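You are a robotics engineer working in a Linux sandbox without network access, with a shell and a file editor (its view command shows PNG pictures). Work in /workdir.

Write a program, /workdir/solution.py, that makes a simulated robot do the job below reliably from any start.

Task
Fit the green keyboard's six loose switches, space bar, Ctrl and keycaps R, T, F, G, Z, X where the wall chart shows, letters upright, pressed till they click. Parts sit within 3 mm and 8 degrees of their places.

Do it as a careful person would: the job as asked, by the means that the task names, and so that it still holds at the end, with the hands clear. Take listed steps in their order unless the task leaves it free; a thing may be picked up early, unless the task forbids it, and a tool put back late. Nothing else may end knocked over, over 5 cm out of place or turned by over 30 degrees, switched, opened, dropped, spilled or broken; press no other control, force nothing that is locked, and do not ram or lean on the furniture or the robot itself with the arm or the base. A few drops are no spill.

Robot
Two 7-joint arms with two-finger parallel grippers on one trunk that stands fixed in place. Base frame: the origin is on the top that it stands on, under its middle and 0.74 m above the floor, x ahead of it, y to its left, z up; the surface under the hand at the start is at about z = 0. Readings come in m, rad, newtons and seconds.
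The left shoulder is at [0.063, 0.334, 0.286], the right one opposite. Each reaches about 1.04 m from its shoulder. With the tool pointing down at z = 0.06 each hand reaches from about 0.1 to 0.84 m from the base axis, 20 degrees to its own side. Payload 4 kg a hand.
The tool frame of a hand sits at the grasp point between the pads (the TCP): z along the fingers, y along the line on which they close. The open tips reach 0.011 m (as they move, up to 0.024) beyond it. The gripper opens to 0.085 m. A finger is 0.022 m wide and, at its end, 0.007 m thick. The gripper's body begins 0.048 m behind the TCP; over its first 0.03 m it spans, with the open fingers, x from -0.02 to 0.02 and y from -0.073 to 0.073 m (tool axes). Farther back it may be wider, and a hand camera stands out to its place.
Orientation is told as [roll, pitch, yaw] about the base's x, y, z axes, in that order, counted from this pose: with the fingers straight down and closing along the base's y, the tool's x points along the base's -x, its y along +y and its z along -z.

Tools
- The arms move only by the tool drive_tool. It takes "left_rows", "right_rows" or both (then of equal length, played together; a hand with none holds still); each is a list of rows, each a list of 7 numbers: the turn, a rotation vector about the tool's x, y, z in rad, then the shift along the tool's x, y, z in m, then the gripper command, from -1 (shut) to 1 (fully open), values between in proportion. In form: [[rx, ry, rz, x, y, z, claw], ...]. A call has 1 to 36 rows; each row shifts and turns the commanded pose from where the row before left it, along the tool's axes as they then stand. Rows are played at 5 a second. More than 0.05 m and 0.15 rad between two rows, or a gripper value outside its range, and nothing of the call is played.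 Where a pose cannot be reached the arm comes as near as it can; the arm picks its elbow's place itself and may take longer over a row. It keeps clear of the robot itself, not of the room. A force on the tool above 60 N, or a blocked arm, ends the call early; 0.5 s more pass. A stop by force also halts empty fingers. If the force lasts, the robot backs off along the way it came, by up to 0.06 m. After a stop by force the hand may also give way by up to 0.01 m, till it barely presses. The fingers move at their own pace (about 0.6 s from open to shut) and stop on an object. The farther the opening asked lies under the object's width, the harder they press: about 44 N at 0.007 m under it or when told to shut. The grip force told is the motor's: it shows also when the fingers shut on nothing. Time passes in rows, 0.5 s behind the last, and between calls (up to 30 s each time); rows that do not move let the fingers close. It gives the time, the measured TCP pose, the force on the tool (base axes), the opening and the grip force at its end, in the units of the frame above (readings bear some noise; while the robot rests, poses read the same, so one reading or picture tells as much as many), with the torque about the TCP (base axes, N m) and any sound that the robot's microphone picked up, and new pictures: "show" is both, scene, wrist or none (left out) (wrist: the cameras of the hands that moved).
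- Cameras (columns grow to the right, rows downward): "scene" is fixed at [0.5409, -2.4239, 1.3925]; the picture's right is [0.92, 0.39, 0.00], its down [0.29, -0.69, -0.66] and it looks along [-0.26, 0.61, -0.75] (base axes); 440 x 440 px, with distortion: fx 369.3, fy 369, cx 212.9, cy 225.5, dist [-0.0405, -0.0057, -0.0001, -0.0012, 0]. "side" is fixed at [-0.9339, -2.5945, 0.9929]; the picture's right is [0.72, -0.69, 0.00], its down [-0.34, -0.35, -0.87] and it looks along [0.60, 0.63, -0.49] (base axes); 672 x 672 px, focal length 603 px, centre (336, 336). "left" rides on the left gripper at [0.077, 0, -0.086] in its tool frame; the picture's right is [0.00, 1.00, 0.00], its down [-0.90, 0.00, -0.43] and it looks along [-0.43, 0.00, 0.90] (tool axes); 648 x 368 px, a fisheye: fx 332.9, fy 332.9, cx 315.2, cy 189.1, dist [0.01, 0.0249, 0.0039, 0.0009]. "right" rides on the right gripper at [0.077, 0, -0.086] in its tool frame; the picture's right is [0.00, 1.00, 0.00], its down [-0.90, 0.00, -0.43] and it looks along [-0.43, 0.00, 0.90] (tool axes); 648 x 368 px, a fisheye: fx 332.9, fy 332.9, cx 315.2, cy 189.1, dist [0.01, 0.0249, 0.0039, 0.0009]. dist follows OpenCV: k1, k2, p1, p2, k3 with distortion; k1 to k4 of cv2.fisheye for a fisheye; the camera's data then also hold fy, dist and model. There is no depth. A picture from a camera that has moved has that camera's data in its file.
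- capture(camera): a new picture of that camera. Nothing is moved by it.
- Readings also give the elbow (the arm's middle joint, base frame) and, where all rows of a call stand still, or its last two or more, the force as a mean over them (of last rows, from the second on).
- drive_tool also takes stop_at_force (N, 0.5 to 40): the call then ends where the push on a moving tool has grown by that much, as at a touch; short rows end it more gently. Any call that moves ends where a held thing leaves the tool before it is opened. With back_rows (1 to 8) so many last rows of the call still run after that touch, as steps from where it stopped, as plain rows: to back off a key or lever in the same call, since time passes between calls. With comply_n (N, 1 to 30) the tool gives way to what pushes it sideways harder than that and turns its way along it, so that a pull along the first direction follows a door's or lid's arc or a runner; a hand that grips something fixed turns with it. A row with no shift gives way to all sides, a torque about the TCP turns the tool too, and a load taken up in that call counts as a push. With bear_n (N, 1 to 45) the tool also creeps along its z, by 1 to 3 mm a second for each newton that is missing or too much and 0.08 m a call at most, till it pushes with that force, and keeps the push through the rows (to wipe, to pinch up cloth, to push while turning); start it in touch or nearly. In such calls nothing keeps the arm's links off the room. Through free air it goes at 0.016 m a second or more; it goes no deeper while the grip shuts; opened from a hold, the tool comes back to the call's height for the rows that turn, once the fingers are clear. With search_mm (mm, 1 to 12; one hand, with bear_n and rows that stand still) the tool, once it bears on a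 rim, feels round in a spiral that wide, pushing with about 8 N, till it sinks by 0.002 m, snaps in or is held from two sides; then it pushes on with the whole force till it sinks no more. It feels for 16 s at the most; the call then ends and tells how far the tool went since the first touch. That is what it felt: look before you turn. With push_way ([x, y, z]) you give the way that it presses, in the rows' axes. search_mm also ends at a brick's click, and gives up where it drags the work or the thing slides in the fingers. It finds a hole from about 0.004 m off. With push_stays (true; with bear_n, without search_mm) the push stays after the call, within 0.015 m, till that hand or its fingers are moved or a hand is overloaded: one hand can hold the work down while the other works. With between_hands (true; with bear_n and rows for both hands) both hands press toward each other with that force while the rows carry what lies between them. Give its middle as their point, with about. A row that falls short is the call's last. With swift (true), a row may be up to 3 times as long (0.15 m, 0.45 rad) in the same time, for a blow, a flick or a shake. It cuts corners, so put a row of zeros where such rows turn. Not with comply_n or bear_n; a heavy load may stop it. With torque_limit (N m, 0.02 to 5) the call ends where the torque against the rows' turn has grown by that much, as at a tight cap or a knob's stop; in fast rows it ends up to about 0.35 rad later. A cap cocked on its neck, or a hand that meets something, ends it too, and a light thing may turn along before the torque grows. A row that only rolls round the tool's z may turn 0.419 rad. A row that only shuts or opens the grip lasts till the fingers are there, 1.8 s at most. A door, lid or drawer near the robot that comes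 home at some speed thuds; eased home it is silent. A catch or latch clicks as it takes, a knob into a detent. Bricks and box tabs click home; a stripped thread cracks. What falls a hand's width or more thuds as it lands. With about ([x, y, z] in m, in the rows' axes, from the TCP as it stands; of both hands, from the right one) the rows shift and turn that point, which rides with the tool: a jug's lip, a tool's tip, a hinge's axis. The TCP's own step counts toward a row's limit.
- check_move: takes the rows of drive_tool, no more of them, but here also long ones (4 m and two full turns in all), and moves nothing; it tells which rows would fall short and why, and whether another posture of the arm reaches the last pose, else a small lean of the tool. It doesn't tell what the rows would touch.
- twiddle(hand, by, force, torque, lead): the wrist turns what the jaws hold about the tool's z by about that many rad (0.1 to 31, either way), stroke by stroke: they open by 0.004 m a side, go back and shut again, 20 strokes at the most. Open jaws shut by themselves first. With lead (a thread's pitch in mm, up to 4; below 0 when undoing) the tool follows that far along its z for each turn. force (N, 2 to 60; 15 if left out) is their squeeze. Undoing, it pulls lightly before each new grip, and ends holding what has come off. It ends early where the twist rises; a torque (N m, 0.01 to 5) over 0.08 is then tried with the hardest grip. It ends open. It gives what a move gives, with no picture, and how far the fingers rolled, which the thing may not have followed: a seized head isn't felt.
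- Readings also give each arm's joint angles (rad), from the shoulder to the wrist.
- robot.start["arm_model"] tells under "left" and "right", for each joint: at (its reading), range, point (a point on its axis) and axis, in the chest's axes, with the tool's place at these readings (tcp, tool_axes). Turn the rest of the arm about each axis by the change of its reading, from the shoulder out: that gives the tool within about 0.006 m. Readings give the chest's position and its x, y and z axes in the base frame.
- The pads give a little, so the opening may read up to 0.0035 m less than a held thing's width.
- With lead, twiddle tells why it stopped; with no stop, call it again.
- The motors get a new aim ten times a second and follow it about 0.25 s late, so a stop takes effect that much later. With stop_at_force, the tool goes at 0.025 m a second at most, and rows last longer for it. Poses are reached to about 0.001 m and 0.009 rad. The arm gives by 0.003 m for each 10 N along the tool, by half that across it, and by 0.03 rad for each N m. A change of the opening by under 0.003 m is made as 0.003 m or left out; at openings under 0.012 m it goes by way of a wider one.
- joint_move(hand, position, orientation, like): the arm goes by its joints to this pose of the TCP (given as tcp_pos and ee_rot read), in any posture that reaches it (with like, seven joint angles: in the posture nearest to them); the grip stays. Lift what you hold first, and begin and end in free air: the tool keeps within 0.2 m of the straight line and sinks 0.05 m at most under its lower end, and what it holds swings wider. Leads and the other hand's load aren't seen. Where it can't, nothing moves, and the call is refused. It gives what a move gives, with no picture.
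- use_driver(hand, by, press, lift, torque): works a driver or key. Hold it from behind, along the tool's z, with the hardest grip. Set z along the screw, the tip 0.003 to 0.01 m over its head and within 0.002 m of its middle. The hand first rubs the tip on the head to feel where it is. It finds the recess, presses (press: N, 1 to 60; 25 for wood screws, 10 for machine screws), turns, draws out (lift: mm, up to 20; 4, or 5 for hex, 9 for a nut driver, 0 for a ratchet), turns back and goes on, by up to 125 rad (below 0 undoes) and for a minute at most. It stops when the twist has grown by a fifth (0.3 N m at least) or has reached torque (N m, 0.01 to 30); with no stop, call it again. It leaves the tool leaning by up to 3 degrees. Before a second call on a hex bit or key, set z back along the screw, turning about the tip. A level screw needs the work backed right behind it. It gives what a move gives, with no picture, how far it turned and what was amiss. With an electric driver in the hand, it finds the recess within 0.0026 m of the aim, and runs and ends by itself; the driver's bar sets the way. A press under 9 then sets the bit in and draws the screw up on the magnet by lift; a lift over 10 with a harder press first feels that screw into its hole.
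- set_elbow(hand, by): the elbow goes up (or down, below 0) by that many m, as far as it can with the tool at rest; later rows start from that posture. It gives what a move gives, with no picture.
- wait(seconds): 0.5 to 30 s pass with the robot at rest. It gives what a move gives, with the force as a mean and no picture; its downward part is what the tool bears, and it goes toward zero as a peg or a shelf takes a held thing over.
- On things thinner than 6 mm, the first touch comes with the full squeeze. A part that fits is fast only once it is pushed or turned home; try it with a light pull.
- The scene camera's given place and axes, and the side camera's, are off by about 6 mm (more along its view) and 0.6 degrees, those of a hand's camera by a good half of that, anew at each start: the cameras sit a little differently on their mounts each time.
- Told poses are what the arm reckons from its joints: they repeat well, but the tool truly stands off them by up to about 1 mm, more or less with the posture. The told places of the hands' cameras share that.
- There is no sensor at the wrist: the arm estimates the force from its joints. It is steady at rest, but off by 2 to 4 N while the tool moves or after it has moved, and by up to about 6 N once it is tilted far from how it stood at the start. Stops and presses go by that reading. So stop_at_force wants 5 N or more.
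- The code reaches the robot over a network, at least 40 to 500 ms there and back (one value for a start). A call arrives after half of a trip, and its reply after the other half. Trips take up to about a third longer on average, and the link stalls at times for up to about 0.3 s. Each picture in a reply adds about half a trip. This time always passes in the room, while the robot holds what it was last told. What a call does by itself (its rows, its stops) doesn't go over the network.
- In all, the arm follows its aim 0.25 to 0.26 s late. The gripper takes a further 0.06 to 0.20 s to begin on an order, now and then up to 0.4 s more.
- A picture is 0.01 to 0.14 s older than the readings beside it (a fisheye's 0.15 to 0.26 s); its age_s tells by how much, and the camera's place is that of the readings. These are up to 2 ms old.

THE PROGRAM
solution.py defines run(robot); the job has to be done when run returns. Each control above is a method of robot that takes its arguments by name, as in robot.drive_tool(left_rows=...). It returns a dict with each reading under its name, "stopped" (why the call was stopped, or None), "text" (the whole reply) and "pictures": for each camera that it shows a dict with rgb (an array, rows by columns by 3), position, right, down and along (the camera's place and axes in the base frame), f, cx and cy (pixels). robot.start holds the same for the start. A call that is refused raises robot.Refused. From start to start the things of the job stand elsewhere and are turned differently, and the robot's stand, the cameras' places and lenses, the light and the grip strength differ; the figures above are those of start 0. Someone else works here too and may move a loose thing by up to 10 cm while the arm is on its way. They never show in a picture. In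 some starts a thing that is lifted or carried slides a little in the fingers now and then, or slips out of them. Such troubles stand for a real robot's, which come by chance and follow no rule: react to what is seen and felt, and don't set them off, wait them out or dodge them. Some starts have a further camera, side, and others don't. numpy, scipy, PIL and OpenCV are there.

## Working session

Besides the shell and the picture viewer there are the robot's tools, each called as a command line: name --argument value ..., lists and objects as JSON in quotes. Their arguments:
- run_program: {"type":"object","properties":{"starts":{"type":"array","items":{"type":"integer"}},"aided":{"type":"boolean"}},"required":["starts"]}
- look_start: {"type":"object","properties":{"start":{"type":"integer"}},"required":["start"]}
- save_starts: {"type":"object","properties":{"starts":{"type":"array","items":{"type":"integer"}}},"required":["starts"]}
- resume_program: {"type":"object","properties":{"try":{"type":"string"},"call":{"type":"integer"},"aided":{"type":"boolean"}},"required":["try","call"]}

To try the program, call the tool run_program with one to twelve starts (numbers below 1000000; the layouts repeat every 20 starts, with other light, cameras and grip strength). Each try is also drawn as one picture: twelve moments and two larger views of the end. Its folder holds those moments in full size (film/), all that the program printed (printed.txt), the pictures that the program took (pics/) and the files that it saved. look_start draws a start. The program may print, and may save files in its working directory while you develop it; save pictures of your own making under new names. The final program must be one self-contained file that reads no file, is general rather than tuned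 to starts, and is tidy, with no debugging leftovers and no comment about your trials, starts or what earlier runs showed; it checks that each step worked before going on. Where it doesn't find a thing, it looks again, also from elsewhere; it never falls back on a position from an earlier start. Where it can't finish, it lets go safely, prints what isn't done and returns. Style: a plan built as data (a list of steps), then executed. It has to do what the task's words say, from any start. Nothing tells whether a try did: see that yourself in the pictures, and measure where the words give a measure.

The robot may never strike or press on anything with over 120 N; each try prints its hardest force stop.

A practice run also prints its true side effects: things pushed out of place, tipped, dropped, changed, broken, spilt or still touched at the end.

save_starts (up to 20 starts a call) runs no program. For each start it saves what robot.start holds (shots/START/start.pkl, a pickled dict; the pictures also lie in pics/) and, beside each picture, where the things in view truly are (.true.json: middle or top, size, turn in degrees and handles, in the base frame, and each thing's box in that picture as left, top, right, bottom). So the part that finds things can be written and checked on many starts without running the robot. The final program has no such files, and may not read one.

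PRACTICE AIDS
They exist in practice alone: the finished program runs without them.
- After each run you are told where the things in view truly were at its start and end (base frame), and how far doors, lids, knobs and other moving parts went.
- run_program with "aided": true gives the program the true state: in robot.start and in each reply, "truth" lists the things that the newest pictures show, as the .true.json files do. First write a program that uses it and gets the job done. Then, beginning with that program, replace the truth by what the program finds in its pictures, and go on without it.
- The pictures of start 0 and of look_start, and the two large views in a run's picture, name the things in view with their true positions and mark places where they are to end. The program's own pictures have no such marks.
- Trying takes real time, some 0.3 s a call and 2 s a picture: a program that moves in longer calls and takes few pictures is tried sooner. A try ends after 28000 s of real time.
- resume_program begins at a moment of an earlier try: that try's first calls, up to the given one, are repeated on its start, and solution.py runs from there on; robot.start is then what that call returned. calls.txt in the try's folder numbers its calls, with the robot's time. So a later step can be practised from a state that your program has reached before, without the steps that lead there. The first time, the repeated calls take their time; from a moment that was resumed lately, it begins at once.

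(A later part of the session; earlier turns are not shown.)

```bash
cd /workdir; sed -n 1,420p src/f_job.py
```

```text
# ---------------------------------------------------------------- the job

CHART_POSES = ((0.44, 0.06, 0.39), (0.44, -0.06, 0.42), (0.44, 0.18, 0.36), (0.36, 0.06, 0.44))
TABLE_PLACES = ((0.41, -0.2), (0.25, -0.2))  # of the fingertips, to see the table to the right of the keyboard
SURVEYS = ((*TABLE_PLACES, (0.25, 0.17), (0.41, 0.17)),
           ((0.45, 0.08), (0.33, 0.22), (0.2, 0.1), (0.33, 0.0), (0.21, -0.12), (0.34, -0.22), (0.47, -0.12)))
SURVEY_HEIGHT, SCAN_HEIGHT = 0.16, 0.1
EMPTY_SOCKETS = np.array([0, -0.09, 0])      # their middle, in the keyboard's frame
# Over the empty sockets: the fingertips' place, and their yaw.
CALIBRATION_POSES = (((0.04, -0.03, 0.08), 0), ((0, 0, 0.03), 0.5), ((0, 0, 0.03), -0.8),
                     ((0, 0, 0.03), -2.0), ((0, 0, 0.03), -3.0))
OVERHEAD = np.array([55 * MM, 0, 0])         # from a point to the fingertips, with the camera above the point
# From there to the places from which a fallen part is sought; wider than the hand's shadow.
SWEEP = np.array([(-10, -70, 0), (-50, -45, 0), (-10, -15, 0), (-50, 15, 0), (-10, 45, 0), (-50, 70, 0)]) * MM
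# Where the shut fingers press, in mm from a key's middle, to stay off its neighbours.
PRESS_ASIDE = {"Home": (0, 1), "R": (2, 0), "T": (2, 0), "F": (-2, 0), "G": (-2, 0), "Z": (-2, 0), "X": (0, -2)}
STRADDLE = 6 * MM                            # an opening that clears a switch's stem and bears on its housing
ROLLS = 8


def face_of(kind):
    return "switch" if kind in COLOURS else kind


def viewpoint(point, facing, lowest):
    """The fingertips' place and yaw that bring the camera above a point; None if the arm cannot."""
    for height, yaw in product(lowest + np.array([0, 0.03, 0.07, 0.13]), facing - np.array([0, 0.6, 1.2, 1.8])):
        tip = at_height(point + spin(yaw) @ OVERHEAD, height)
        if within_reach(tip, yaw) and tip[0] > 0.17:
            return tip, yaw
    return None


@dataclass
class Hold:
    """A part in the jaws: its pose relative to the hand."""
    kind: str
    top: np.ndarray
    yaw: float


@dataclass(eq=False)
class Errand:
    """A part that is to go onto a key, and how far it has come."""
    kind: str
    key: str
    tries: int = 0
    presses: int = 0
    lifted: bool = False
    placed: bool = False
    place: np.ndarray = None                 # where it was last, while it is not known to stand upright
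    groped: list = field(default_factory=list)        # places at which it was believed to have fallen
    quarters: list = field(default_factory=list)      # turns of the hand that it has been grasped with

    def __str__(self):
        return f"{self.kind} switch on {self.key}" if self.kind in COLOURS else f"{self.key} keycap"


class Job:
    def __init__(self, robot):
        self.robot, self.arm = robot, Arm(robot, "right")
        self.keyboard = Keyboard()
        self.chart, self.tints = {}, None
        self.loose, self.trays = [], []      # parts that stand upright on the table or in a tray; the trays
        self.overview, self.own_boxes = [], []            # the table as first seen; the job's things on it then
        self.tray_leeway = 42 * MM           # by how much a tray may still be slid
        self.lost_at = {}                    # by kind, where a part was last sought
        self.errand = None
        self.taken_at = None                 # the grasp with which the jaws took what they hold
        self.hold = None
        self.surveys = cycle(SURVEYS)

    # ------------------------------------------------------------ getting ready

    def park_left_hand(self):
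        left = Arm(self.robot, "left")
        left.set_jaws(0)
        yaw = 1.0 + 0.4 * left.read("joint angles")[6]
        left.play(left.rows(np.array([0.3, left.tip[1], 0.33])) + left.rows(np.array([0.2, 0.6, 0.33]), yaw))

    def read_chart(self):
        self.arm.set_jaws(0)
        for place in CHART_POSES:
            self.chart = read_chart(self.arm.look(self.arm.rows(np.array(place), (0, -1.4, 0))), self.keyboard.sockets)
            if self.chart:
                return
        raise Trouble("the wall chart is not made out")

    def survey(self, places):
        self.arm.set_jaws(0)
        return [self.arm.look(self.arm.travel(at_height(place, SURVEY_HEIGHT), 0, SURVEY_HEIGHT)) for place in places]

    def find_keyboard(self, views, setbacks=(0,)):
        """Find the keyboard in some views, then look at it from above; gives that view.

        The camera is moved along its axis by the one of the setbacks that fits best.
        """
        arm, keyboard = self.arm, self.keyboard
        _, centre, yaw = keyboard.match(views, np.array([0.3, 0.05, 0]), 0.25, np.arange(-0.6, 0.61, 0.06))
        view = arm.look(arm.travel(centre + spin(yaw) @ [0.03, 0, 0.13], yaw))
        fits = [(*keyboard.match([view.correct(error)], centre, 0.05, yaw + np.arange(-5, 6) * 0.02), error)
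                for error in arm.mount_error - np.outer(setbacks, np.eye(6)[2])]
        score, centre, yaw, error = max(fits, key=lambda fit: fit[0])
        note('kb', score, mm(centre), yaw, mm(error))  # dbg
        if score < 0.13:
            raise Trouble("the keyboard is not found")
        keyboard.centre, keyboard.yaw, arm.mount_error = centre, yaw, error
        return view.correct(error)

    def study_table(self):
        """Find the keyboard, calibrate the camera on it, and note the loose parts and their trays."""
        arm, keyboard = self.arm, self.keyboard
        overview = self.survey(next(self.surveys))
        self.tints = table_tints(overview)
        views = [self.find_keyboard(overview, np.arange(-12, 13, 4) * MM)]
        views += [arm.look(arm.rows(keyboard.to_base(EMPTY_SOCKETS + place), keyboard.yaw + yaw))
                  for place, yaw in CALIBRATION_POSES]
        if max(keyboard.match([view], keyboard.centre, 10 * MM, [keyboard.yaw])[0] for view in views[-2:]) < 0.14:
            raise Trouble("the keyboard is no longer where it was")
        plate = keyboard.to_base(EMPTY_SOCKETS + 9 * MM * UP)
        arm.play(arm.travel(plate, keyboard.yaw, plate[2] + 0.02))
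        height = self.touch(at_height(plate, PLATE))
        if abs(height - PLATE) > 1.9 * MM:
            raise Trouble("the keyboard's plate is not felt where it was seen")
        keyboard.centre = at_height(keyboard.centre, height)
        arm.mount_error = calibrate(views, keyboard, arm.mount_error)
        note('cal', mm(arm.mount_error), mm(keyboard.centre, 2), keyboard.yaw); np.save('cal.npy', [*arm.mount_error, *keyboard.centre, keyboard.yaw])  # dbg
        self.overview = [view.correct(arm.mount_error) for view in overview]
        self.note_parts(overview)
        for part, view in product(self.loose, overview):
            known = any(apart(part.top, tray.top) < 0.06 for tray in self.trays)
            if not known and part.kind not in ("Space", "Ctrl") and view.shows(part.top):
                self.note_tray(view, part.top)
        self.own_boxes = self.boxes_around(keyboard.centre)
        note('trays', [mm(t.top, 0) for t in self.trays])  # dbg

    # ------------------------------------------------------------ finding parts

    def spot_parts(self, views):
        """The parts off the keyboard that show their tops in some views."""
        seen, parts = [], []
        for view in views:
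            seen += spot_small_parts(view, 14 * MM, lambda point: not self.keyboard.covers(point), self.tints)
            seen += spot_green_parts(view, KEYCAP.height, self.keyboard, self.tints)
        for part in sorted(seen, key=lambda part: -part.score):
            if all(apart(part.top, other.top) > 9 * MM for other in parts):
                parts.append(part)
        return parts

    def note_parts(self, views):
        self.loose = sorted(self.spot_parts(views), key=lambda part: np.linalg.norm(part.top))
        note('loose', ' '.join(part.kind for part in self.loose))  # dbg

    def note_tray(self, view, point):
        tray = find_tray(view, point)
        if tray:
            self.trays = [tray] + [other for other in self.trays if apart(other.top, tray.top) > 0.11]
        return tray

    def look_down_on(self, point, facing=0.0, lowest=SAFE_HEIGHT):
        """A close view with the camera above a point."""
        pose = viewpoint(point, facing, lowest)
        if not pose:
            raise Trouble("the camera cannot be brought over the part")
        self.arm.set_jaws(STRADDLE)
        return self.arm.look(self.arm.travel(*pose, pose[0][2]))

    def look_at(self, part):
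        """The space bar only fits into a close view when it lies about crosswise in it."""
        facing = wrap(part.yaw + 1, np.pi) - 1
        return self.look_down_on(part.top, facing if part.kind == "Space" and facing < -0.7 else 0.0)

    def recognise(self, view, part, reach, within=0.6):
        """The same part in another view, or None."""
        if part.kind == "Space":
            found = fit_outline(view, part, greenness, (reach, 2 * MM, 1.5 * MM))
        else:
            found = identify(view, part.top, [face_of(part.kind)], reach, part.yaw, within)
        return found if is_sure(found) else None

    def is_upright(self, view, part):
        """Whether a recognised part is the right way up; a keycap's underside looks much like its face.

        A bevel does not show in the hand's shadow, hence the second view.
        """
        if part.kind in COLOURS:
            return not self.errand.lifted or part.score > 0.66
        if not self.errand.lifted or shows_bevel(view, part):
            return True
        view = self.look_down_on(part.top, view.yaw - 1.5)
        part = self.recognise(view, part, 3 * MM)
        return bool(part) and shows_bevel(view, part)

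    def upright_part(self, view, guess):
        """The part that stands upright about where one is guessed, be it of another kind; else None."""
        part = self.recognise(view, guess, 10 * MM, np.pi)
        if not part and guess.kind != "Space":
            others = (identify(view, guess.top, faces, 7 * MM) for faces in (LETTERS, ["switch"]))
            part = next(filter(is_sure, others), None)
        note('  upright?', mm(guess.top), part and (part.kind, round(part.score, 2)), T(self, guess.top))  # dbg
        return part if part and self.is_upright(view, part) else None

    def note_part(self, part):
        """A part is known to stand upright; it is the first of its kind to be taken."""
        self.loose = [part] + [other for other in self.loose if apart(other.top, part.top) > 9 * MM]
        if part.kind == self.errand.kind:
            self.errand.place = None

    def find(self, kind):
        """Look closely at a loose part of a kind, searching the table anew if need be; gives it and the view."""
        for attempt in range(4):
            if attempt == 3:
                self.retrieve(15)
            elif attempt:
                self.note_parts(self.survey(next(self.surveys)))
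            alike = [part for part in self.loose if face_of(part.kind) == face_of(kind)]
            for guess in sorted(alike, key=lambda part: part.kind != kind):
                view = self.look_at(guess)
                part = self.recognise(view, guess, 8 * MM)
                note(' seen', guess.kind, part and (part.kind, round(part.score, 2)))  # dbg
                self.loose = [other for other in self.loose if other is not guess]
                if part and self.is_upright(view, part):
                    self.note_part(part)
                    if part.kind == kind:
                        return part, view
                elif guess.kind == kind:
                    self.errand.place = guess.top
        raise Impasse(f"no loose {kind} is to be seen")

    def tray_at(self, point, margin=0.0):
        return next((tray for tray in self.trays
                     if Box(tray.top, tray.yaw, SHAPES["tray"].top).covers(point, margin)), None)

    def boxes_around(self, point):
        """Boxes for the keyboard, the trays and the loose parts as they were last seen."""
        boxes = keyboard_boxes(self.keyboard, point, 0.16) + [box for tray in self.trays for box in tray_boxes(tray)]
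        return boxes + [box for part in self.loose for box in part_box(part)]

    def surroundings(self, view, point):
        """Boxes for what is under and near a point, and the yaw of the tray or keyboard there."""
        tray = None if self.keyboard.covers(point) else self.note_tray(view, point)
        if not tray and self.tray_at(point, 25 * MM):
            self.note_tray(view, self.tray_at(point, 25 * MM).top)
        near = spot_small_parts(view, 14 * MM, lambda other: 9 * MM < apart(other, point) < 0.06
                                and not self.keyboard.covers(other), self.tints)
        near += [part for part in self.loose if part.kind in ("Space", "Ctrl") and 9 * MM < apart(part.top, point)]
        boxes = [box for other in near for box in part_box(other)] + [Box(0 * UP, 0, (9, 9))]
        boxes += [box for other in self.trays if apart(other.top, point) < 0.11 for box in tray_boxes(other)]
        if self.keyboard.covers(point, 0.04):
            boxes += keyboard_boxes(self.keyboard, point)
        return boxes, (tray or self.keyboard).yaw

    def bare_spot(self, kind, near, suits):
        """A place on the table with room for a part and the fingers around it."""
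        views = self.survey(TABLE_PLACES)
        points = patch(np.array([0.32, -0.18, 0]), 0, 0.27, 0.19, 2 * MM)
        radii = np.array([72, 66] if kind == "Space" else [60, 40]) * MM
        for picky, radius in product((True, False), radii):
            for spot in sorted(bare_spots(views, points, radius, self.tints), key=lambda spot: apart(spot, near)):
                if apart(spot, SHOULDER) > 0.28 and (suits(spot) or not picky):
                    return spot
        raise Trouble("there is no bare place on the table")

    # ------------------------------------------------------------ picking up

    def grasp_yaws(self, part):
        """Yaws of the hand that suit both the part and its key, with costs; one that was tried costs more."""
        quarters = {"Space": (-1, 1, -3), "Ctrl": (-1, -2, 0, -3)}.get(part.kind, (0, -1, -2, -3))
        key, yaws = self.keyboard.key(self.errand.key), []
        for quarter in quarters:
            turn = quarter * np.pi / 2
            if within_reach(key, self.keyboard.yaw + turn) or part.kind == "Space":
                cost = 1.5 * len(yaws) + 2.5 * self.errand.quarters.count(quarter % 4)
                yaws += [(yaw, cost) for yaw in wrap(part.yaw + turn) - np.array([0, 2 * np.pi])
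                         if wrist_allows(part.top, yaw)]
        if not yaws:
            raise Trouble(f"the wrist cannot turn to the {part.kind}")
        return sorted(yaws, key=lambda option: option[1])[:3]

    def touch(self, top):
        """Feel for the height of a top with the fingertips."""
        self.arm.move(top + 2.5 * MM * UP, step=0.01, rest=0)
        self.arm.move(top - 2.5 * MM * UP, step=2 * MM)
        return self.arm.tip[2]

    def pick_up(self):
        """Take the errand's part, after moving it if it is out of reach or hemmed in."""
        kind = self.errand.kind
        for _ in range(4):
            part, view = self.find(kind)
            if not within_reach(part.top, bearing(part.top) - np.pi):
                tray = self.note_tray(view, part.top)
                self.draw_nearer(tray) if tray else self.fetch(part)
                continue
            boxes, square = self.surroundings(view, part.top)
            part.top = view.on_level(part.top, ground(part.top, boxes) + SHAPES[kind].height)
            if kind in COLOURS:
                part.yaw = square + wrap(part.yaw - square, np.pi / 2)
            grasp = plan_grasp(part, self.grasp_yaws(part), boxes)
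            note(' pick', kind, 'turn', np.degrees(grasp.turn[0] - part.yaw).round(), 'clear', mm(grasp.clearance(boxes)), mm(grasp.tip - part.top))  # dbg
            if grasp.clearance(boxes) > ENOUGH_ROOM:
                return self.take(part, grasp, grasp)
            drag = plan_drag(part, self.grasp_yaws(part), boxes, square)
            if drag: note(' drag', np.degrees(drag[0].turn - [part.yaw, 0, 0]).round(), 'clear', mm([g.clearance(boxes) for g in drag]), mm(drag[0].tip - part.top), mm(drag[1].top - part.top), mm(drag[1].tip - drag[1].top))  # dbg
            if drag:
                return self.take(part, *drag)
            if grasp.clearance(boxes) > 0 and self.errand.tries % 2:
                return self.take(part, grasp, grasp)
            self.take_over(part)
            self.note_part(self.salvage(Lump(kind, part.top, part.yaw, half=SHAPES[kind].foot), boxes))
        raise Impasse(f"the fingers find no room around the {kind}")

    def take_over(self, part):
        """From here on the part may be moved."""
        self.loose = [other for other in self.loose if other is not part]
        self.errand.place = part.top

    def go_in(self, part, pose):
        """Look at a part and touch it, then let the fingers down its sides; gives how far it is off the plan."""
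        arm, yaw = self.arm, pose.turn[0]
        self.errand.quarters.append(round((yaw - part.yaw) / (np.pi / 2)) % 4)
        view = arm.look(arm.travel(part.top + 30 * MM * UP, yaw))
        again = self.recognise(view, part, 3 * MM) if part.kind != "Space" else part
        if not again:
            raise Trouble(f"the {part.kind} is no longer where it was")
        self.take_over(part)
        along = spin(yaw)[:, 0]
        height = self.touch(again.top + (pose.tip - part.top) @ along * along)
        if abs(height - part.top[2]) > 1.9 * MM:
            note(' felt', mm(height - part.top[2]))  # dbg
            raise Trouble(f"the {part.kind} is not felt where it was seen")
        shift = (view.on_level(again.top, height) if part.kind != "Space" else at_height(part.top, height)) - part.top
        start = pose.tip + shift - (pose.top[2] - pose.tip[2] + 3 * MM) * attitude(*pose.turn)[:, 2]
        arm.move(start + 2 * MM * UP, rest=0)
        arm.set_jaws(pose.opening)
        arm.move(start + 2 * MM * UP, pose.turn, rest=2)
        arm.settle(start)
        clear = arm.lower_to(pose.tip + shift)
        note('  in', mm(shift), mm(arm.axes.T @ (arm.tip - pose.tip - shift)), arm.read("contact_force")[2])  # dbg
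        if not clear:
            raise Trouble("something is in the fingers' way")
        return shift

    def take(self, part, entry, grasp):
        """Go in with one grasp, squeeze with another or the same, and lift the part a little."""
        arm = self.arm
        shift = self.go_in(part, entry)
        if grasp is entry:
            arm.jaws(entry.opening - 3 * MM, 2)
        else:
            self.draw_clear(part, entry.shifted(shift), grasp.shifted(shift))
        grasp = grasp.shifted(shift)
        arm.jaws(grasp.width - 3 * MM, 3)
        note('  shut', mm(arm.axes.T @ (arm.tip - grasp.tip)), mm(arm.opening), arm.read("grip_force"))  # dbg
        if abs(arm.opening - grasp.width) > 1.5 * MM or not arm.grips():
            raise Trouble("the jaws did not close on the part")
        self.taken_at, self.errand.lifted, self.errand.placed = grasp, True, False
        self.hold = Hold(part.kind, arm.axes.T @ (grasp.top - arm.tip), part.yaw - entry.turn[0])
        arm.move(grasp.tip + 8 * MM * UP, step=4 * MM, rest=0)

    def draw_clear(self, part, entry, grasp):
        """Cage a part by its top edges, slide it away from a wall, and let the fingers deeper down its sides."""
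        arm = self.arm
        if arm.tip[2] > entry.tip[2] + 0.2 * MM:      # resting on the wall, the fingers would drag it along
            resting = arm.tip[2]
            arm.move(entry.tip + 3 * MM * UP)
            arm.lower_to(at_height(entry.tip, resting + 0.3 * MM))
            note('  eased', mm(arm.tip[2] - resting))  # dbg
        arm.jaws(grasp.opening, 2)
        height, twist = arm.aim[2] - arm.trim[2], grasp.turn[0] - entry.turn[0]
        drawn = grasp.top + spin(twist) @ (entry.tip - entry.top)
        arm.move(at_height(drawn, height), entry.turn + [twist, 0, 0], step=MM, rest=0)
        arm.move(at_height(grasp.tip, height), grasp.turn, step=2 * MM)
        clear = arm.lower_to(grasp.tip)
        note('  in2', mm(arm.axes.T @ (arm.tip - grasp.tip)), mm(arm.opening), arm.read("contact_force"))  # dbg
        if not clear:
            self.note_part(replace(part, top=grasp.top, yaw=part.yaw + twist))
            raise Trouble("something is in the fingers' way")

    # ------------------------------------------------------------ moving parts about on the table

    def grab(self, grasp, height=SAFE_HEIGHT):
        """Take hold of something whose place and width are only roughly known, and lift it a little."""
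        arm = self.arm
        arm.set_jaws(grasp.opening)
        above = at_height(grasp.tip, max(grasp.tip[2], grasp.top[2]) + 10 * MM)
        arm.play(arm.travel(above, grasp.turn, max(height, above[2])), 0)
        arm.settle(above, tolerance=0.6 * MM)
        arm.feel_down(grasp.tip[2])
        held = arm.squeeze()
        note('  grab', mm(arm.tip - grasp.tip), np.degrees(grasp.turn).round(), mm(grasp.opening), mm(arm.opening), held)  # dbg
        if not held:
            raise Trouble("the jaws closed on nothing")
        self.taken_at, self.errand.lifted, self.errand.placed = replace(grasp, tip=arm.tip), True, False
        arm.move(arm.aim + 6 * MM * UP, step=4 * MM, rest=0)

    def set_down(self, tip, turn, height=SAFE_HEIGHT):
        """Let what the jaws hold down until it rests; `tip` is as low as the fingertips may go."""
        arm = self.arm
        above = at_height(tip, min(height, tip[2] + 16 * MM))
        arm.play(arm.travel(above, turn, height), 0)
        arm.settle(above, tolerance=0.6 * MM)
        arm.feel_down(tip[2])
        note('  down', mm(arm.tip - tip), arm.grips())  # dbg
        self.let_go(5 * MM)

    def let_go(self, spare=4 * MM):
        self.errand.place, self.taken_at = self.arm.tip, None
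        self.arm.jaws(self.arm.opening + spare)
        self.arm.move(self.arm.aim + 12 * MM * UP, step=5 * MM, rest=0)

    def slide_tray(self, tray, wall, way):
        """Slide a tray by one of its walls, outward or (below 0) inward."""
        arm, outward = self.arm, wall / np.linalg.norm(wall)
        tip = tray.top + wall - 1.5 * MM * outward - 3.2 * MM * UP
        yaw = wrap(np.arctan2(outward[1], outward[0]), np.pi) - np.pi / 2
        arm.set_jaws(10 * MM)
        arm.play(arm.travel(tip + 8 * MM * UP, yaw), 0)
```

```bash
cd /workdir; sed -n 420,810p src/f_job.py; cat src/g_plan.py
```

```text
        arm.play(arm.travel(tip + 8 * MM * UP, yaw), 0)
        arm.settle(tip + 6 * MM * UP, tolerance=0.6 * MM)
        if not arm.lower_to(tip):
            raise Trouble("the fingers do not get astride the tray's wall")
        self.tray_leeway -= abs(way)
        for thing in [part for part in self.loose if self.tray_at(part.top) is tray] + [tray]:
            thing.top = thing.top + way * outward
        note(' tray', mm(tip), mm(way * outward), round(yaw, 2))  # dbg
        arm.move(tip + (way + np.sign(way) * 3.5 * MM) * outward, step=2 * MM, rest=0)
        arm.move(tip + way * outward, step=2 * MM, rest=0)
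        arm.move(arm.aim + 12 * MM * UP, step=4 * MM, rest=0)

    def draw_nearer(self, tray):
        """Slide a tray until its parts are within reach; it may not go far."""
        wall = facing_wall(tray, SHOULDER)
        inside = [part.top for part in self.loose if self.tray_at(part.top) is tray]
        for way in np.arange(5 * MM, self.tray_leeway, MM):
            if all(stretch(top + way * wall / np.linalg.norm(wall)) < REACH[1] - 7 * MM for top in inside):
                return self.slide_tray(tray, wall, way)
        raise Trouble("the tray is out of reach")

    def fetch(self, part):
        """Move a part from where the hand has to lean to reach it to where it can come straight down."""
        grasp = plan_fetch(part, 0.1 + 0.1 * (self.errand.tries % 4))
        lead = grasp.tip - at_height(part.top, 0)
        spot = self.bare_spot(part.kind, part.top, lambda spot: within_reach(spot + lead, grasp.turn))
        note(' fetch', mm(part.top), np.degrees(grasp.turn).round(), mm(spot))  # dbg
        self.take_over(part)
        self.grab(grasp)
        self.set_down(spot + lead, grasp.turn, grasp.tip[2] + (16 * MM if stretch(part.top) < 0.3 else SAFE_HEIGHT))
        self.note_part(replace(part, top=at_height(spot, part.top[2])))

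    def stand_up(self, spot):
        """Roll a part on the bare table over one edge after another until it stands upright; gives the part."""
        kind = self.errand.kind
        forward = bearing(spot) - 1.25       # the yaw at which the wrist can lean farthest
        onward = forward - np.pi / 2         # where a roll leaves the side that lay below
        for _ in range(ROLLS):
            view = self.look_down_on(spot, lowest=0.09 if kind == "Space" else SAFE_HEIGHT)
            middle, yaw, oblong, pale_side = lump_on_table(view, spot, self.tints)
            self.errand.place = top = view.on_level(middle, SHAPES[kind].height)
            note('  lump', mm(middle), round(yaw, 2), mm(oblong), pale_side and round(pale_side, 2))  # dbg
            part = self.upright_part(view, Part(kind, top, yaw))
            if part:
                return part
            if kind == "Space":
                break
            if kind in COLOURS:              # on its side it shows its pale top; on its head it is tipped sideways
                heading = forward if pale_side is None else pale_side
                heading += wrap(yaw - heading, np.pi / 2)
            else:
                heading = onward + wrap(yaw - onward, np.pi if oblong > 3 * MM else np.pi / 2)
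            yaw = onward + wrap(heading - onward, np.pi)
            leaned = np.array([forward, LEANS[1], 0])
            self.grab(Grasp(at_height(middle, 2 * MM), full_turn(yaw), top, 0, 32 * MM), 25 * MM)
            self.set_down(at_height(spot, 2 * MM), forward - np.pi * (np.cos(yaw - heading) < 0), 8 * MM)
            self.grab(Grasp(leaned_tip(spot, forward, LEANS[1]), leaned, top, 0, 28 * MM), 32 * MM)
            self.set_down(leaned_tip(spot, onward, LEANS[0]), [onward, LEANS[0], 0], 20 * MM)
        raise Trouble(f"the {kind} does not come to stand upright")

    # ------------------------------------------------------------ getting a fallen part back

    def scan(self, middle):
        """Look at a place from several sides; gives what may be the errand's part there."""
        arm, kind = self.arm, self.errand.kind
        views = [self.look_down_on(middle, lowest=SCAN_HEIGHT)]
        yaw = arm.turn[0]
        views += [arm.look(arm.rows(tip, yaw, 0.03)) for tip in arm.aim + SWEEP @ spin(yaw).T if within_reach(tip, yaw)]
        for tray in [tray for tray in self.trays if apart(tray.top, middle) < 0.12]:
            self.note_tray(min(views, key=lambda view: apart(view.tip - OVERHEAD, tray.top)), tray.top)
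        for part in self.loose:
            shown = [view for view in views if view.shows(part.top) and apart(view.place, part.top) < 0.12]
            again = next(filter(None, (self.recognise(view, part, 8 * MM) for view in shown)), part)
            part.top, part.yaw = again.top, again.yaw
        boxes = self.boxes_around(middle)
        SAVE_SCAN(self, middle, views, boxes)  # dbg
        lumps = [lump for lump in find_lumps(views, middle, kind, boxes, self.tints) if not self.is_foreign(lump)]
        for part in self.spot_parts(views[::2]):
            if face_of(part.kind) == face_of(kind) and all(apart(part.top, other.top) > 9 * MM for other in self.loose):
                same = (lump for lump in lumps if apart(lump.top, part.top) < 6 * MM)
                lump = next(same, Lump(kind, part.top, part.yaw, half=SHAPES[kind].foot))
                lumps.append(replace(lump, score=part.score))
        return lumps

    def is_foreign(self, lump):
        """Whether a lump lies where the first survey saw neither the job's things nor bare table."""
        rgb, seen = mosaic(self.overview, patch(at_height(lump.top, 7 * MM), 0, 5 * MM, 5 * MM, MM))
        return np.mean(seen & is_table(rgb, self.tints)) < 0.7 and not ground(lump.top, self.own_boxes, 12 * MM)

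    def is_astray(self):
        """Whether the errand's part is to be sought now; a switch sought in vain waits till the others are used."""
        kind, disturbed = self.errand.kind, self.errand.place is not None
        if any(part.kind == kind for part in self.loose):
            return disturbed and kind in COLOURS
        return disturbed or kind in self.lost_at

    def retrieve(self, extent):
        """Seek a part that has been touched or dropped in so many places, and stand it upright off the keyboard."""
        errand, lumps = self.errand, []
        if errand.place is not None:
            self.lost_at[errand.kind], errand.place = errand.place, None
        lost_at = self.lost_at.get(errand.kind, self.keyboard.centre)

        def likelihood(lump):
            return lump.score / (1 + (apart(lump.top, lost_at) / 0.15) ** 2)

        places = [lost_at + [0.12 * row, 0.17 * column, 0] for row, column in product(range(2, -3, -1), range(-3, 4))]
        places = [place for place in sorted(places, key=lambda place: apart(place, lost_at))
                  if 0.12 < place[0] < 0.55 and place[1] > -0.36 and viewpoint(place, 0, SCAN_HEIGHT)][:extent]
        for place in places:
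            for lump in self.scan(place):
                lump.score *= 0.75 ** sum(apart(lump.top, other) < 8 * MM for other in errand.groped)
                lumps += [lump] * (lump.score > 0.16)
            lumps.sort(key=likelihood)
            note(' lumps', mm(place, 0), [(mm(lump.top, 0).tolist(), round(lump.score, 2)) for lump in lumps[::-1][:4]], STRAYS(self))  # dbg
            while lumps and (likelihood(lumps[-1]) > 0.3 or place is places[-1]):
                lump = lumps.pop()
                lumps = [other for other in lumps if apart(other.top, lump.top) > lump.half[1]]
                part = self.recover(lump)
                self.note_part(part)
                if part.kind == errand.kind:
                    return
                errand.place = None

    def recover(self, lump):
        """See to it that a lump stands upright off the keyboard; gives the part that it is."""
        view = self.look_at(lump)
        boxes, _ = self.surroundings(view, lump.top)
        part = None
        if not self.keyboard.covers(lump.top, 5 * MM) and self.errand.tries % 4 < 3:
            floor = TRAY_FLOOR if self.tray_at(lump.top) else 0
            part = self.upright_part(view, replace(lump, top=at_height(lump.top, floor + SHAPES[lump.kind].height)))
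        return part or self.salvage(lump, boxes)

    def salvage(self, lump, boxes):
        """Take a part from wherever it lies to the bare table and stand it up there; gives the part."""
        errand = self.errand
        favoured = -1 + 1.2 * (errand.tries % 3 - 1)
        grasp, tray = plan_salvage(lump, boxes, favoured), self.tray_at(lump.top, 25 * MM)
        hemmed_in = grasp.tip[2] > 6 * MM and not self.tray_at(lump.top) and not self.keyboard.covers(lump.top)
        if hemmed_in and tray and self.tray_leeway > 14 * MM:
            self.slide_tray(tray, facing_wall(tray, lump.top), -14 * MM)
            grasp = plan_salvage(lump, self.surroundings(self.look_at(lump), lump.top)[0], favoured)
        note(' salvage', mm(lump.top), round(lump.yaw, 2), mm(lump.half), mm(grasp.tip), T(self, lump.top))  # dbg
        if grasp.tip[2] > lump.top[2] - MM:
            raise Impasse("the fingers cannot get down the sides of the part")
        errand.groped.append(lump.top)
        spot = self.bare_spot(lump.kind, lump.top, lambda spot: apart(spot, SHOULDER) > 0.35)
        self.grab(grasp)
        self.set_down(at_height(spot, 2 * MM), bearing(spot) - 1.25)
        return self.stand_up(at_height(spot, 0))

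    def free_hand(self):
        """After a trouble: put back what the jaws still hold, and raise them."""
        arm, grasp, errand = self.arm, self.taken_at, self.errand
        try:
            if grasp and arm.grips():
                self.set_down(grasp.tip, grasp.turn)
                errand.place = grasp.top
        finally:
            if self.taken_at:
                errand.place, self.taken_at = arm.tip, None
                errand.placed = errand.kind not in COLOURS and apart(arm.tip, self.keyboard.key(errand.key)) < 10 * MM
            if arm.opening > 7 * MM and (arm.grips() or arm.tip[2] < SAFE_HEIGHT - 10 * MM):
                arm.jaws(arm.opening + 5 * MM)
            arm.move(at_height(arm.aim, max(arm.aim[2], SAFE_HEIGHT)), step=0.01, rest=0)

    # ------------------------------------------------------------ fitting

    def sight_keyboard(self, key, offset, turn):
        """Go to a pose near a key, given in the keyboard's frame, and measure the keyboard from there."""
        arm, keyboard = self.arm, self.keyboard
        marks = keyboard.socket_edges if key in self.chart else keyboard.stem_offsets
        for second_look in (False, True):
            tip = keyboard.to_base(KEYS[key] + offset)
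            view = arm.look(arm.travel(tip, keyboard.yaw + turn, tip[2]))
            score, centre, _ = keyboard.match([view], keyboard.centre, 0.11, [keyboard.yaw])
            before = keyboard.centre  # dbg
            unmoved = score > 0.1 and apart(centre, keyboard.centre) < 5 * MM
            if unmoved and (keyboard.refine(view, marks) or second_look):
                note('  kb', round(score, 2), mm(keyboard.centre - before)[:2])  # dbg
                return view
            note('  kb lost', round(score, 2), mm(centre - before))  # dbg
            view = arm.look(arm.travel(keyboard.to_base(np.array([0.03, 0, 0.18])), keyboard.yaw))
            keyboard.refine(self.find_keyboard([view]), keyboard.socket_edges)
        raise Trouble("the keyboard cannot be measured")

    def measure_hold(self, view):
        """Where a view shows the part in the jaws, and how far it falls short of showing it well."""
        hold = self.hold
        if not self.arm.grips():
            raise Trouble(f"the {hold.kind} has left the jaws")
        part = Part(hold.kind, view.tip + view.tool_axes @ hold.top, view.yaw + hold.yaw)
        if hold.kind in COLOURS:
            part, enough = fit_outline(view, part, paleness, (3 * MM, MM, MM)), 0.93
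        elif hold.kind == "Space":
            part, enough = fit_outline(view, part, greenness, (4 * MM, 1.5 * MM)), 0.5
        else:
            part = identify(view, part.top, [hold.kind], 4 * MM, part.yaw, 0.3)
            enough = 0.6 if hold.kind == "Ctrl" else 0.75
        top = view.tool_axes.T @ (part.top - view.tip)
        note('  hold', mm(hold.top), mm(top), round(part.score, 2), round(wrap(part.yaw - view.yaw - hold.yaw), 3))  # dbg
        return top, max(enough - part.score, 0) + (abs(top[1]) > 1.5 * MM)

    def update_hold(self, view):
        """Measure the part in the jaws, turning the hand to the light if it lies in shadow."""
        arm, hold, yaw = self.arm, self.hold, self.arm.turn[0]
        sightings = [self.measure_hold(view)]
        for twist in (-0.8, 0.5):
            if sightings[-1][1] and wrist_allows(arm.tip, yaw + twist):
                sightings.append(self.measure_hold(arm.look(arm.rows(arm.aim, yaw + twist))))
        top, doubt = min(sightings, key=lambda sighting: sighting[1])
        if doubt > 0.12:
            top = hold.top * [1, 0, 1]
            if hold.kind in COLOURS:
                top += 0.4 * np.clip(np.median([seen for seen, _ in sightings], 0) - top, -2 * MM, 2 * MM)
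        if hold.kind == "Space":
            top[0] = 0
        elif hold.kind not in COLOURS:
            # A keycap that has slid down looks as if it had slid away from the slanted camera; meet it half way.
            top[0] -= np.clip(top[0] - hold.top[0] - MM, 0, MM)
        hold.top = top

    def carry_height(self, key):
        """Height over the plate of the fingertips when the held part just clears what is on its way."""
        keyboard, hold = self.keyboard, self.hold
        way = np.linspace(self.arm.tip, keyboard.key(key), 30)
        over_caps = hold.kind not in COLOURS or any(
            apart(point, keyboard.key(name)) < 0.04 for point in way for name in keyboard.caps)
        return (CAP_TOP if over_caps else STEM) + 4 * MM + SHAPES[hold.kind].height + hold.top[2]

    def bring_over(self, key):
        """Carry the part to its key; gives the way from the fingertips to the part's top."""
        arm, keyboard, hold = self.arm, self.keyboard, self.hold
        period = np.pi if hold.kind == "Space" else 2 * np.pi
        turn = wrap(-hold.yaw + period / 2 - 0.5, period) - period / 2 + 0.5
        height = self.carry_height(key)
        camera_outside = key not in self.chart and spin(turn)[:, 0] @ KEYS[key] < -5 * MM
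        self.update_hold(self.sight_keyboard(key, height * UP + camera_outside * spin(turn) @ OVERHEAD, turn))
        yaw = keyboard.yaw + turn
        lead = attitude(yaw) @ hold.top
        arm.move(keyboard.key(key, height) - at_height(lead, 0), yaw, step=0.02, rest=0)
        return lead

    def tap(self, point):
        """Lift the held switch and set it down lightly at a point, coming from one side; gives where it lands."""
        arm = self.arm
        arm.play(arm.rows(at_height(arm.aim, point[2] + 1.5 * MM)) + arm.rows(point + np.array([2, 2, 2]) * MM)
                 + arm.rows(point + 1.5 * MM * UP, step=1.5 * MM) + arm.rows(point - 1.8 * MM * UP, step=1.2 * MM))
        if not arm.grips():
            raise Trouble("the switch has left the jaws")
        return arm.tip

    def insert_switch(self, key):
        """Tap the held switch on the plate, each time where the socket most likely is, until it sinks in."""
        arm, keyboard = self.arm, self.keyboard
        for taps in (16, 32):
            lead = self.bring_over(key)
            tip = keyboard.key(key, SWITCH.height) - lead
            arm.move(tip + 4 * MM * UP, step=0.015, rest=0)
            beside = tip + np.array([1.5, 1.5, 0]) * MM
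            landed = self.tap(beside)
            slack, plate = at_height(beside - landed, 0), landed[2]
            # A switch that meets the plate early hangs lower in the jaws, so is farther from the slanted camera.
            tip = at_height(tip + 0.65 * (plate - tip[2]) * arm.axes[:, 0], plate)
            out = [f'dz {mm(plate - beside[2])} slack {mm(slack)[:2]}']  # dbg
            places = patch(np.zeros(3), 0, 2 * MM, 2 * MM, 0.1 * MM)
            likely = 1 / (1 + (np.linalg.norm(places, axis=-1) / (0.6 * MM)) ** 2) ** 2
            for _ in range(taps):
                target = tip + places.reshape(-1, 3)[cv2.blur(likely, (5, 5)).argmax()]
                landed = self.tap(at_height(target + slack, plate))
                out.append(' '.join(map(str, mm(target - tip)[:2])) + '>' + ' '.join(map(str, mm(landed - tip))))  # dbg
                if landed[2] < plate - 0.75 * MM:
                    note('  sunk', len(out) - 1, '|'.join(out))  # dbg
                    return self.let_go()
                plate = max(plate, landed[2])
                slack = np.clip(slack + 0.5 * at_height(target - landed, 0), -2.5 * MM, 2.5 * MM)
                likely[np.all(np.abs(tip + places - landed)[..., :2] < 0.25 * MM, -1)] *= 0.15
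            note('  not sunk', '|'.join(out))  # dbg
        raise Trouble(f"the switch does not sink into the socket of {key}")

    def set_keycap(self, key):
        """Let the held keycap down onto its stem, the fingers staying above the keycaps around it."""
        arm, keyboard = self.arm, self.keyboard
        lead = self.bring_over(key)
        tip = keyboard.key(key, CAP_TOP + MM) - lead
        if key in LETTERS:
            tip[2] = keyboard.centre[2] + CAP_TOP + 0.7 * MM
        tip, _ = MISPLACE(self, tip, arm.turn[0])  # dbg
        arm.settle(tip + 2 * MM * UP)
        arm.move(tip, step=MM)
        note('  set', mm(arm.tip - tip), arm.read("contact_force")[2])  # dbg
        if not arm.grips():
            raise Trouble("the keycap has left the jaws")
        self.let_go()

    def misfit(self, view, kind, key):
        """How a view shows a part to be off its key: shift and turn; None if it does not show it there."""
        keyboard = self.keyboard
        place = Part(kind, keyboard.key(key, HOUSING + MM if kind in COLOURS else CAP_TOP), keyboard.yaw)
        part = self.recognise(view, place, 4 * MM)
        note('  on key', part and (part.kind, round(part.score, 2), mm(keyboard.to_own(part.top) - KEYS[key])[:2].tolist(), float(round(np.degrees(part.yaw - place.yaw), 1))))  # dbg
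        return part and (part.top - place.top, wrap(part.yaw - place.yaw))

    def inspect(self, kind, key):
        self.arm.set_jaws(0)
        return self.misfit(self.sight_keyboard(key, at_height(OVERHEAD, SAFE_HEIGHT - PLATE), 0), kind, key)

    def seat(self, kind, key):
        """Whether a part that was let go sits on its key; a keycap that sits askew is nudged into place."""
        misfit, leeway = self.inspect(kind, key), 0.6 if self.errand.presses else 1.0
        for _ in range(3):
            if kind in COLOURS or not misfit or is_within(misfit, 1.3 * MM * leeway, 6 * leeway):
                break
            if not MAY_NUDGE(self): break  # dbg
            self.nudge(kind, key, *misfit)
            misfit = self.inspect(kind, key)
        return is_within(misfit, 2.6 * MM, 7)

    def poise(self, kind, key, shift=0 * UP, twist=0.0):
        """Bring the shut fingers over a part on its key, clear of the neighbours; gives their place and yaw."""
        arm, keyboard = self.arm, self.keyboard
        above = (STEM if kind in COLOURS else CAP_TOP) + 4 * MM
        tip = keyboard.to_base(KEYS[key] + [*np.multiply(PRESS_ASIDE.get(key, (0, 0)), MM), above])
        yaw = keyboard.yaw - np.pi / 2 * (kind in COLOURS or key in ("Space", "Ctrl", "X"))
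        arm.set_jaws(0)
        arm.play(arm.travel(tip + shift + 5 * MM * UP, yaw + twist), 0)
        arm.settle(tip + shift)
        return tip, yaw

    def nudge(self, kind, key, shift, twist):
        """Slide a keycap on its stem, which is pushed only part of the way down."""
        tip, yaw = self.poise(kind, key, shift, 0.7 * twist)
        light = self.keyboard.centre[2] + CAP_TOP - 0.7 * MM
        self.arm.lower_to(at_height(tip + shift, light))
        self.arm.settle(at_height(tip, light), yaw)
        note('  nudge', mm(self.arm.tip - at_height(tip, light)), self.arm.read("contact_force"))  # dbg
        self.arm.move(tip, step=2 * MM, rest=0)

    def press(self, kind, key):
        """Press ever harder until the part snaps in."""
        arm = self.arm
        tip, _ = self.poise(kind, key)
        seated = self.keyboard.centre[2] + (HOUSING if kind in COLOURS else CAP_TOP - 3 * MM)
        arm.heard = ""
        out = []  # dbg
        for overtravel in np.array([2, 5, 7, 9, 11, 13]) * MM:
            arm.move(at_height(tip, seated - overtravel), step=2 * MM)
            out.append((float(mm(arm.tip[2] - self.keyboard.centre[2])), float(arm.read("contact_force")[2])))  # dbg
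            if "snap" in arm.heard:
                break
        note('  press', arm.heard, out)  # dbg
        arm.move(tip, step=4 * MM, rest=0)
        if "snap" not in arm.heard:
            self.errand.presses += 1
            raise Trouble(f"{key} did not click home")

    def fit(self, errand):
        """One try at fitting a part; it goes on from where the try before has left the part."""
        self.errand, kind, key = errand, errand.kind, errand.key
        note('==', kind, key, errand.tries, self.arm.reply['time'])  # dbg
        try:
            self.arm.keep_elbow_up()
            worth_pressing = errand.placed and (errand.presses < 3 or errand.tries % 2)
            if not (worth_pressing and self.seat(kind, key)):
                if self.is_astray():
                    self.retrieve(3)
                self.pick_up()
                DROP(self)  # dbg
                (self.insert_switch if kind in COLOURS else self.set_keycap)(key)
                errand.placed, errand.place, errand.presses = True, self.keyboard.key(key), 0
                if not self.seat(kind, key):
                    raise Trouble("it does not sit on its key")
            self.press(kind, key)
        finally:
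            errand.tries += 1
        (self.keyboard.sockets.discard if kind in COLOURS else self.keyboard.caps.add)(key)

    def check(self, errand):
        if not is_within(self.inspect(errand.kind, errand.key), 3 * MM, 8):
            raise Trouble("it is not seen in its place")

    def withdraw(self):
        self.arm.play(self.arm.travel(np.array([0.33, -0.12, 0.2]), -0.3))


def is_within(misfit, distance, degrees):
    return bool(misfit) and np.linalg.norm(misfit[0]) < distance and abs(misfit[1]) < np.radians(degrees)


# ---------------------------------------------------------------- the plan

PATIENCE = 3500                              # seconds, after which no step is tried a second time


@dataclass(eq=False)
class Step:
    name: str
    action: Callable
    arguments: tuple = ()
    tries: int = 3


def attempt(job, step):
    """Try a step until it works or its tries are used up; tells whether it worked."""
    for _ in range(step.tries):
        try:
            step.action(job, *step.arguments)
            return True
        except (Trouble, ValueError, cv2.error) as trouble:
            note('TROUBLE', trouble, mm(job.arm.tip), '' if isinstance(trouble, Trouble) else __import__('traceback').format_exc())  # dbg
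            print(f"{step.name}: {str(trouble).split(';')[0]}")
            with suppress(Trouble):
                job.free_hand()
            if isinstance(trouble, Impasse) or job.arm.reply["time"] > PATIENCE:
                break
    return False


def execute(job, plan, rounds=1):
    """Take the steps in turn, then again those that failed; gives the steps left undone."""
    for _ in range(rounds):
        plan = [step for step in plan if not attempt(job, step)]
    return plan


def run(robot):
    job = Job(robot)
    preparation = [Step("park the left hand", Job.park_left_hand),
                   Step("read the wall chart", Job.read_chart),
                   Step("study the table", Job.study_table, tries=4)]
    undone = execute(job, preparation)
    if job.chart and preparation[-1] not in undone:
        switches = [Errand(colour, key) for key, colour in job.chart.items()]
        keycaps = [Errand(key, key) for key in ("Space", "Ctrl", *LETTERS)]
        groups = [[Step(f"fit the {errand}", Job.fit, (errand,), tries=5) for errand in errands]
                  for errands in (switches, keycaps)]
        groups = SELECT(job, groups)  # dbg
        undone = execute(job, [step for group in groups for step in execute(job, group, rounds=2)], rounds=2)
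        checks = [Step(f"check the {step.arguments[0]}", Job.check, step.arguments, tries=2)
                  for group in groups for step in group if step not in undone]
        checks = CHECKS(checks)  # dbg
        undone += execute(job, checks)
    else:
        undone.append(Step("fit the parts", Job.fit))
    undone += execute(job, [Step("move the hand clear", Job.withdraw)])
    print("Not done: " + "; ".join(step.name for step in undone) if undone else "All parts are fitted.")
```

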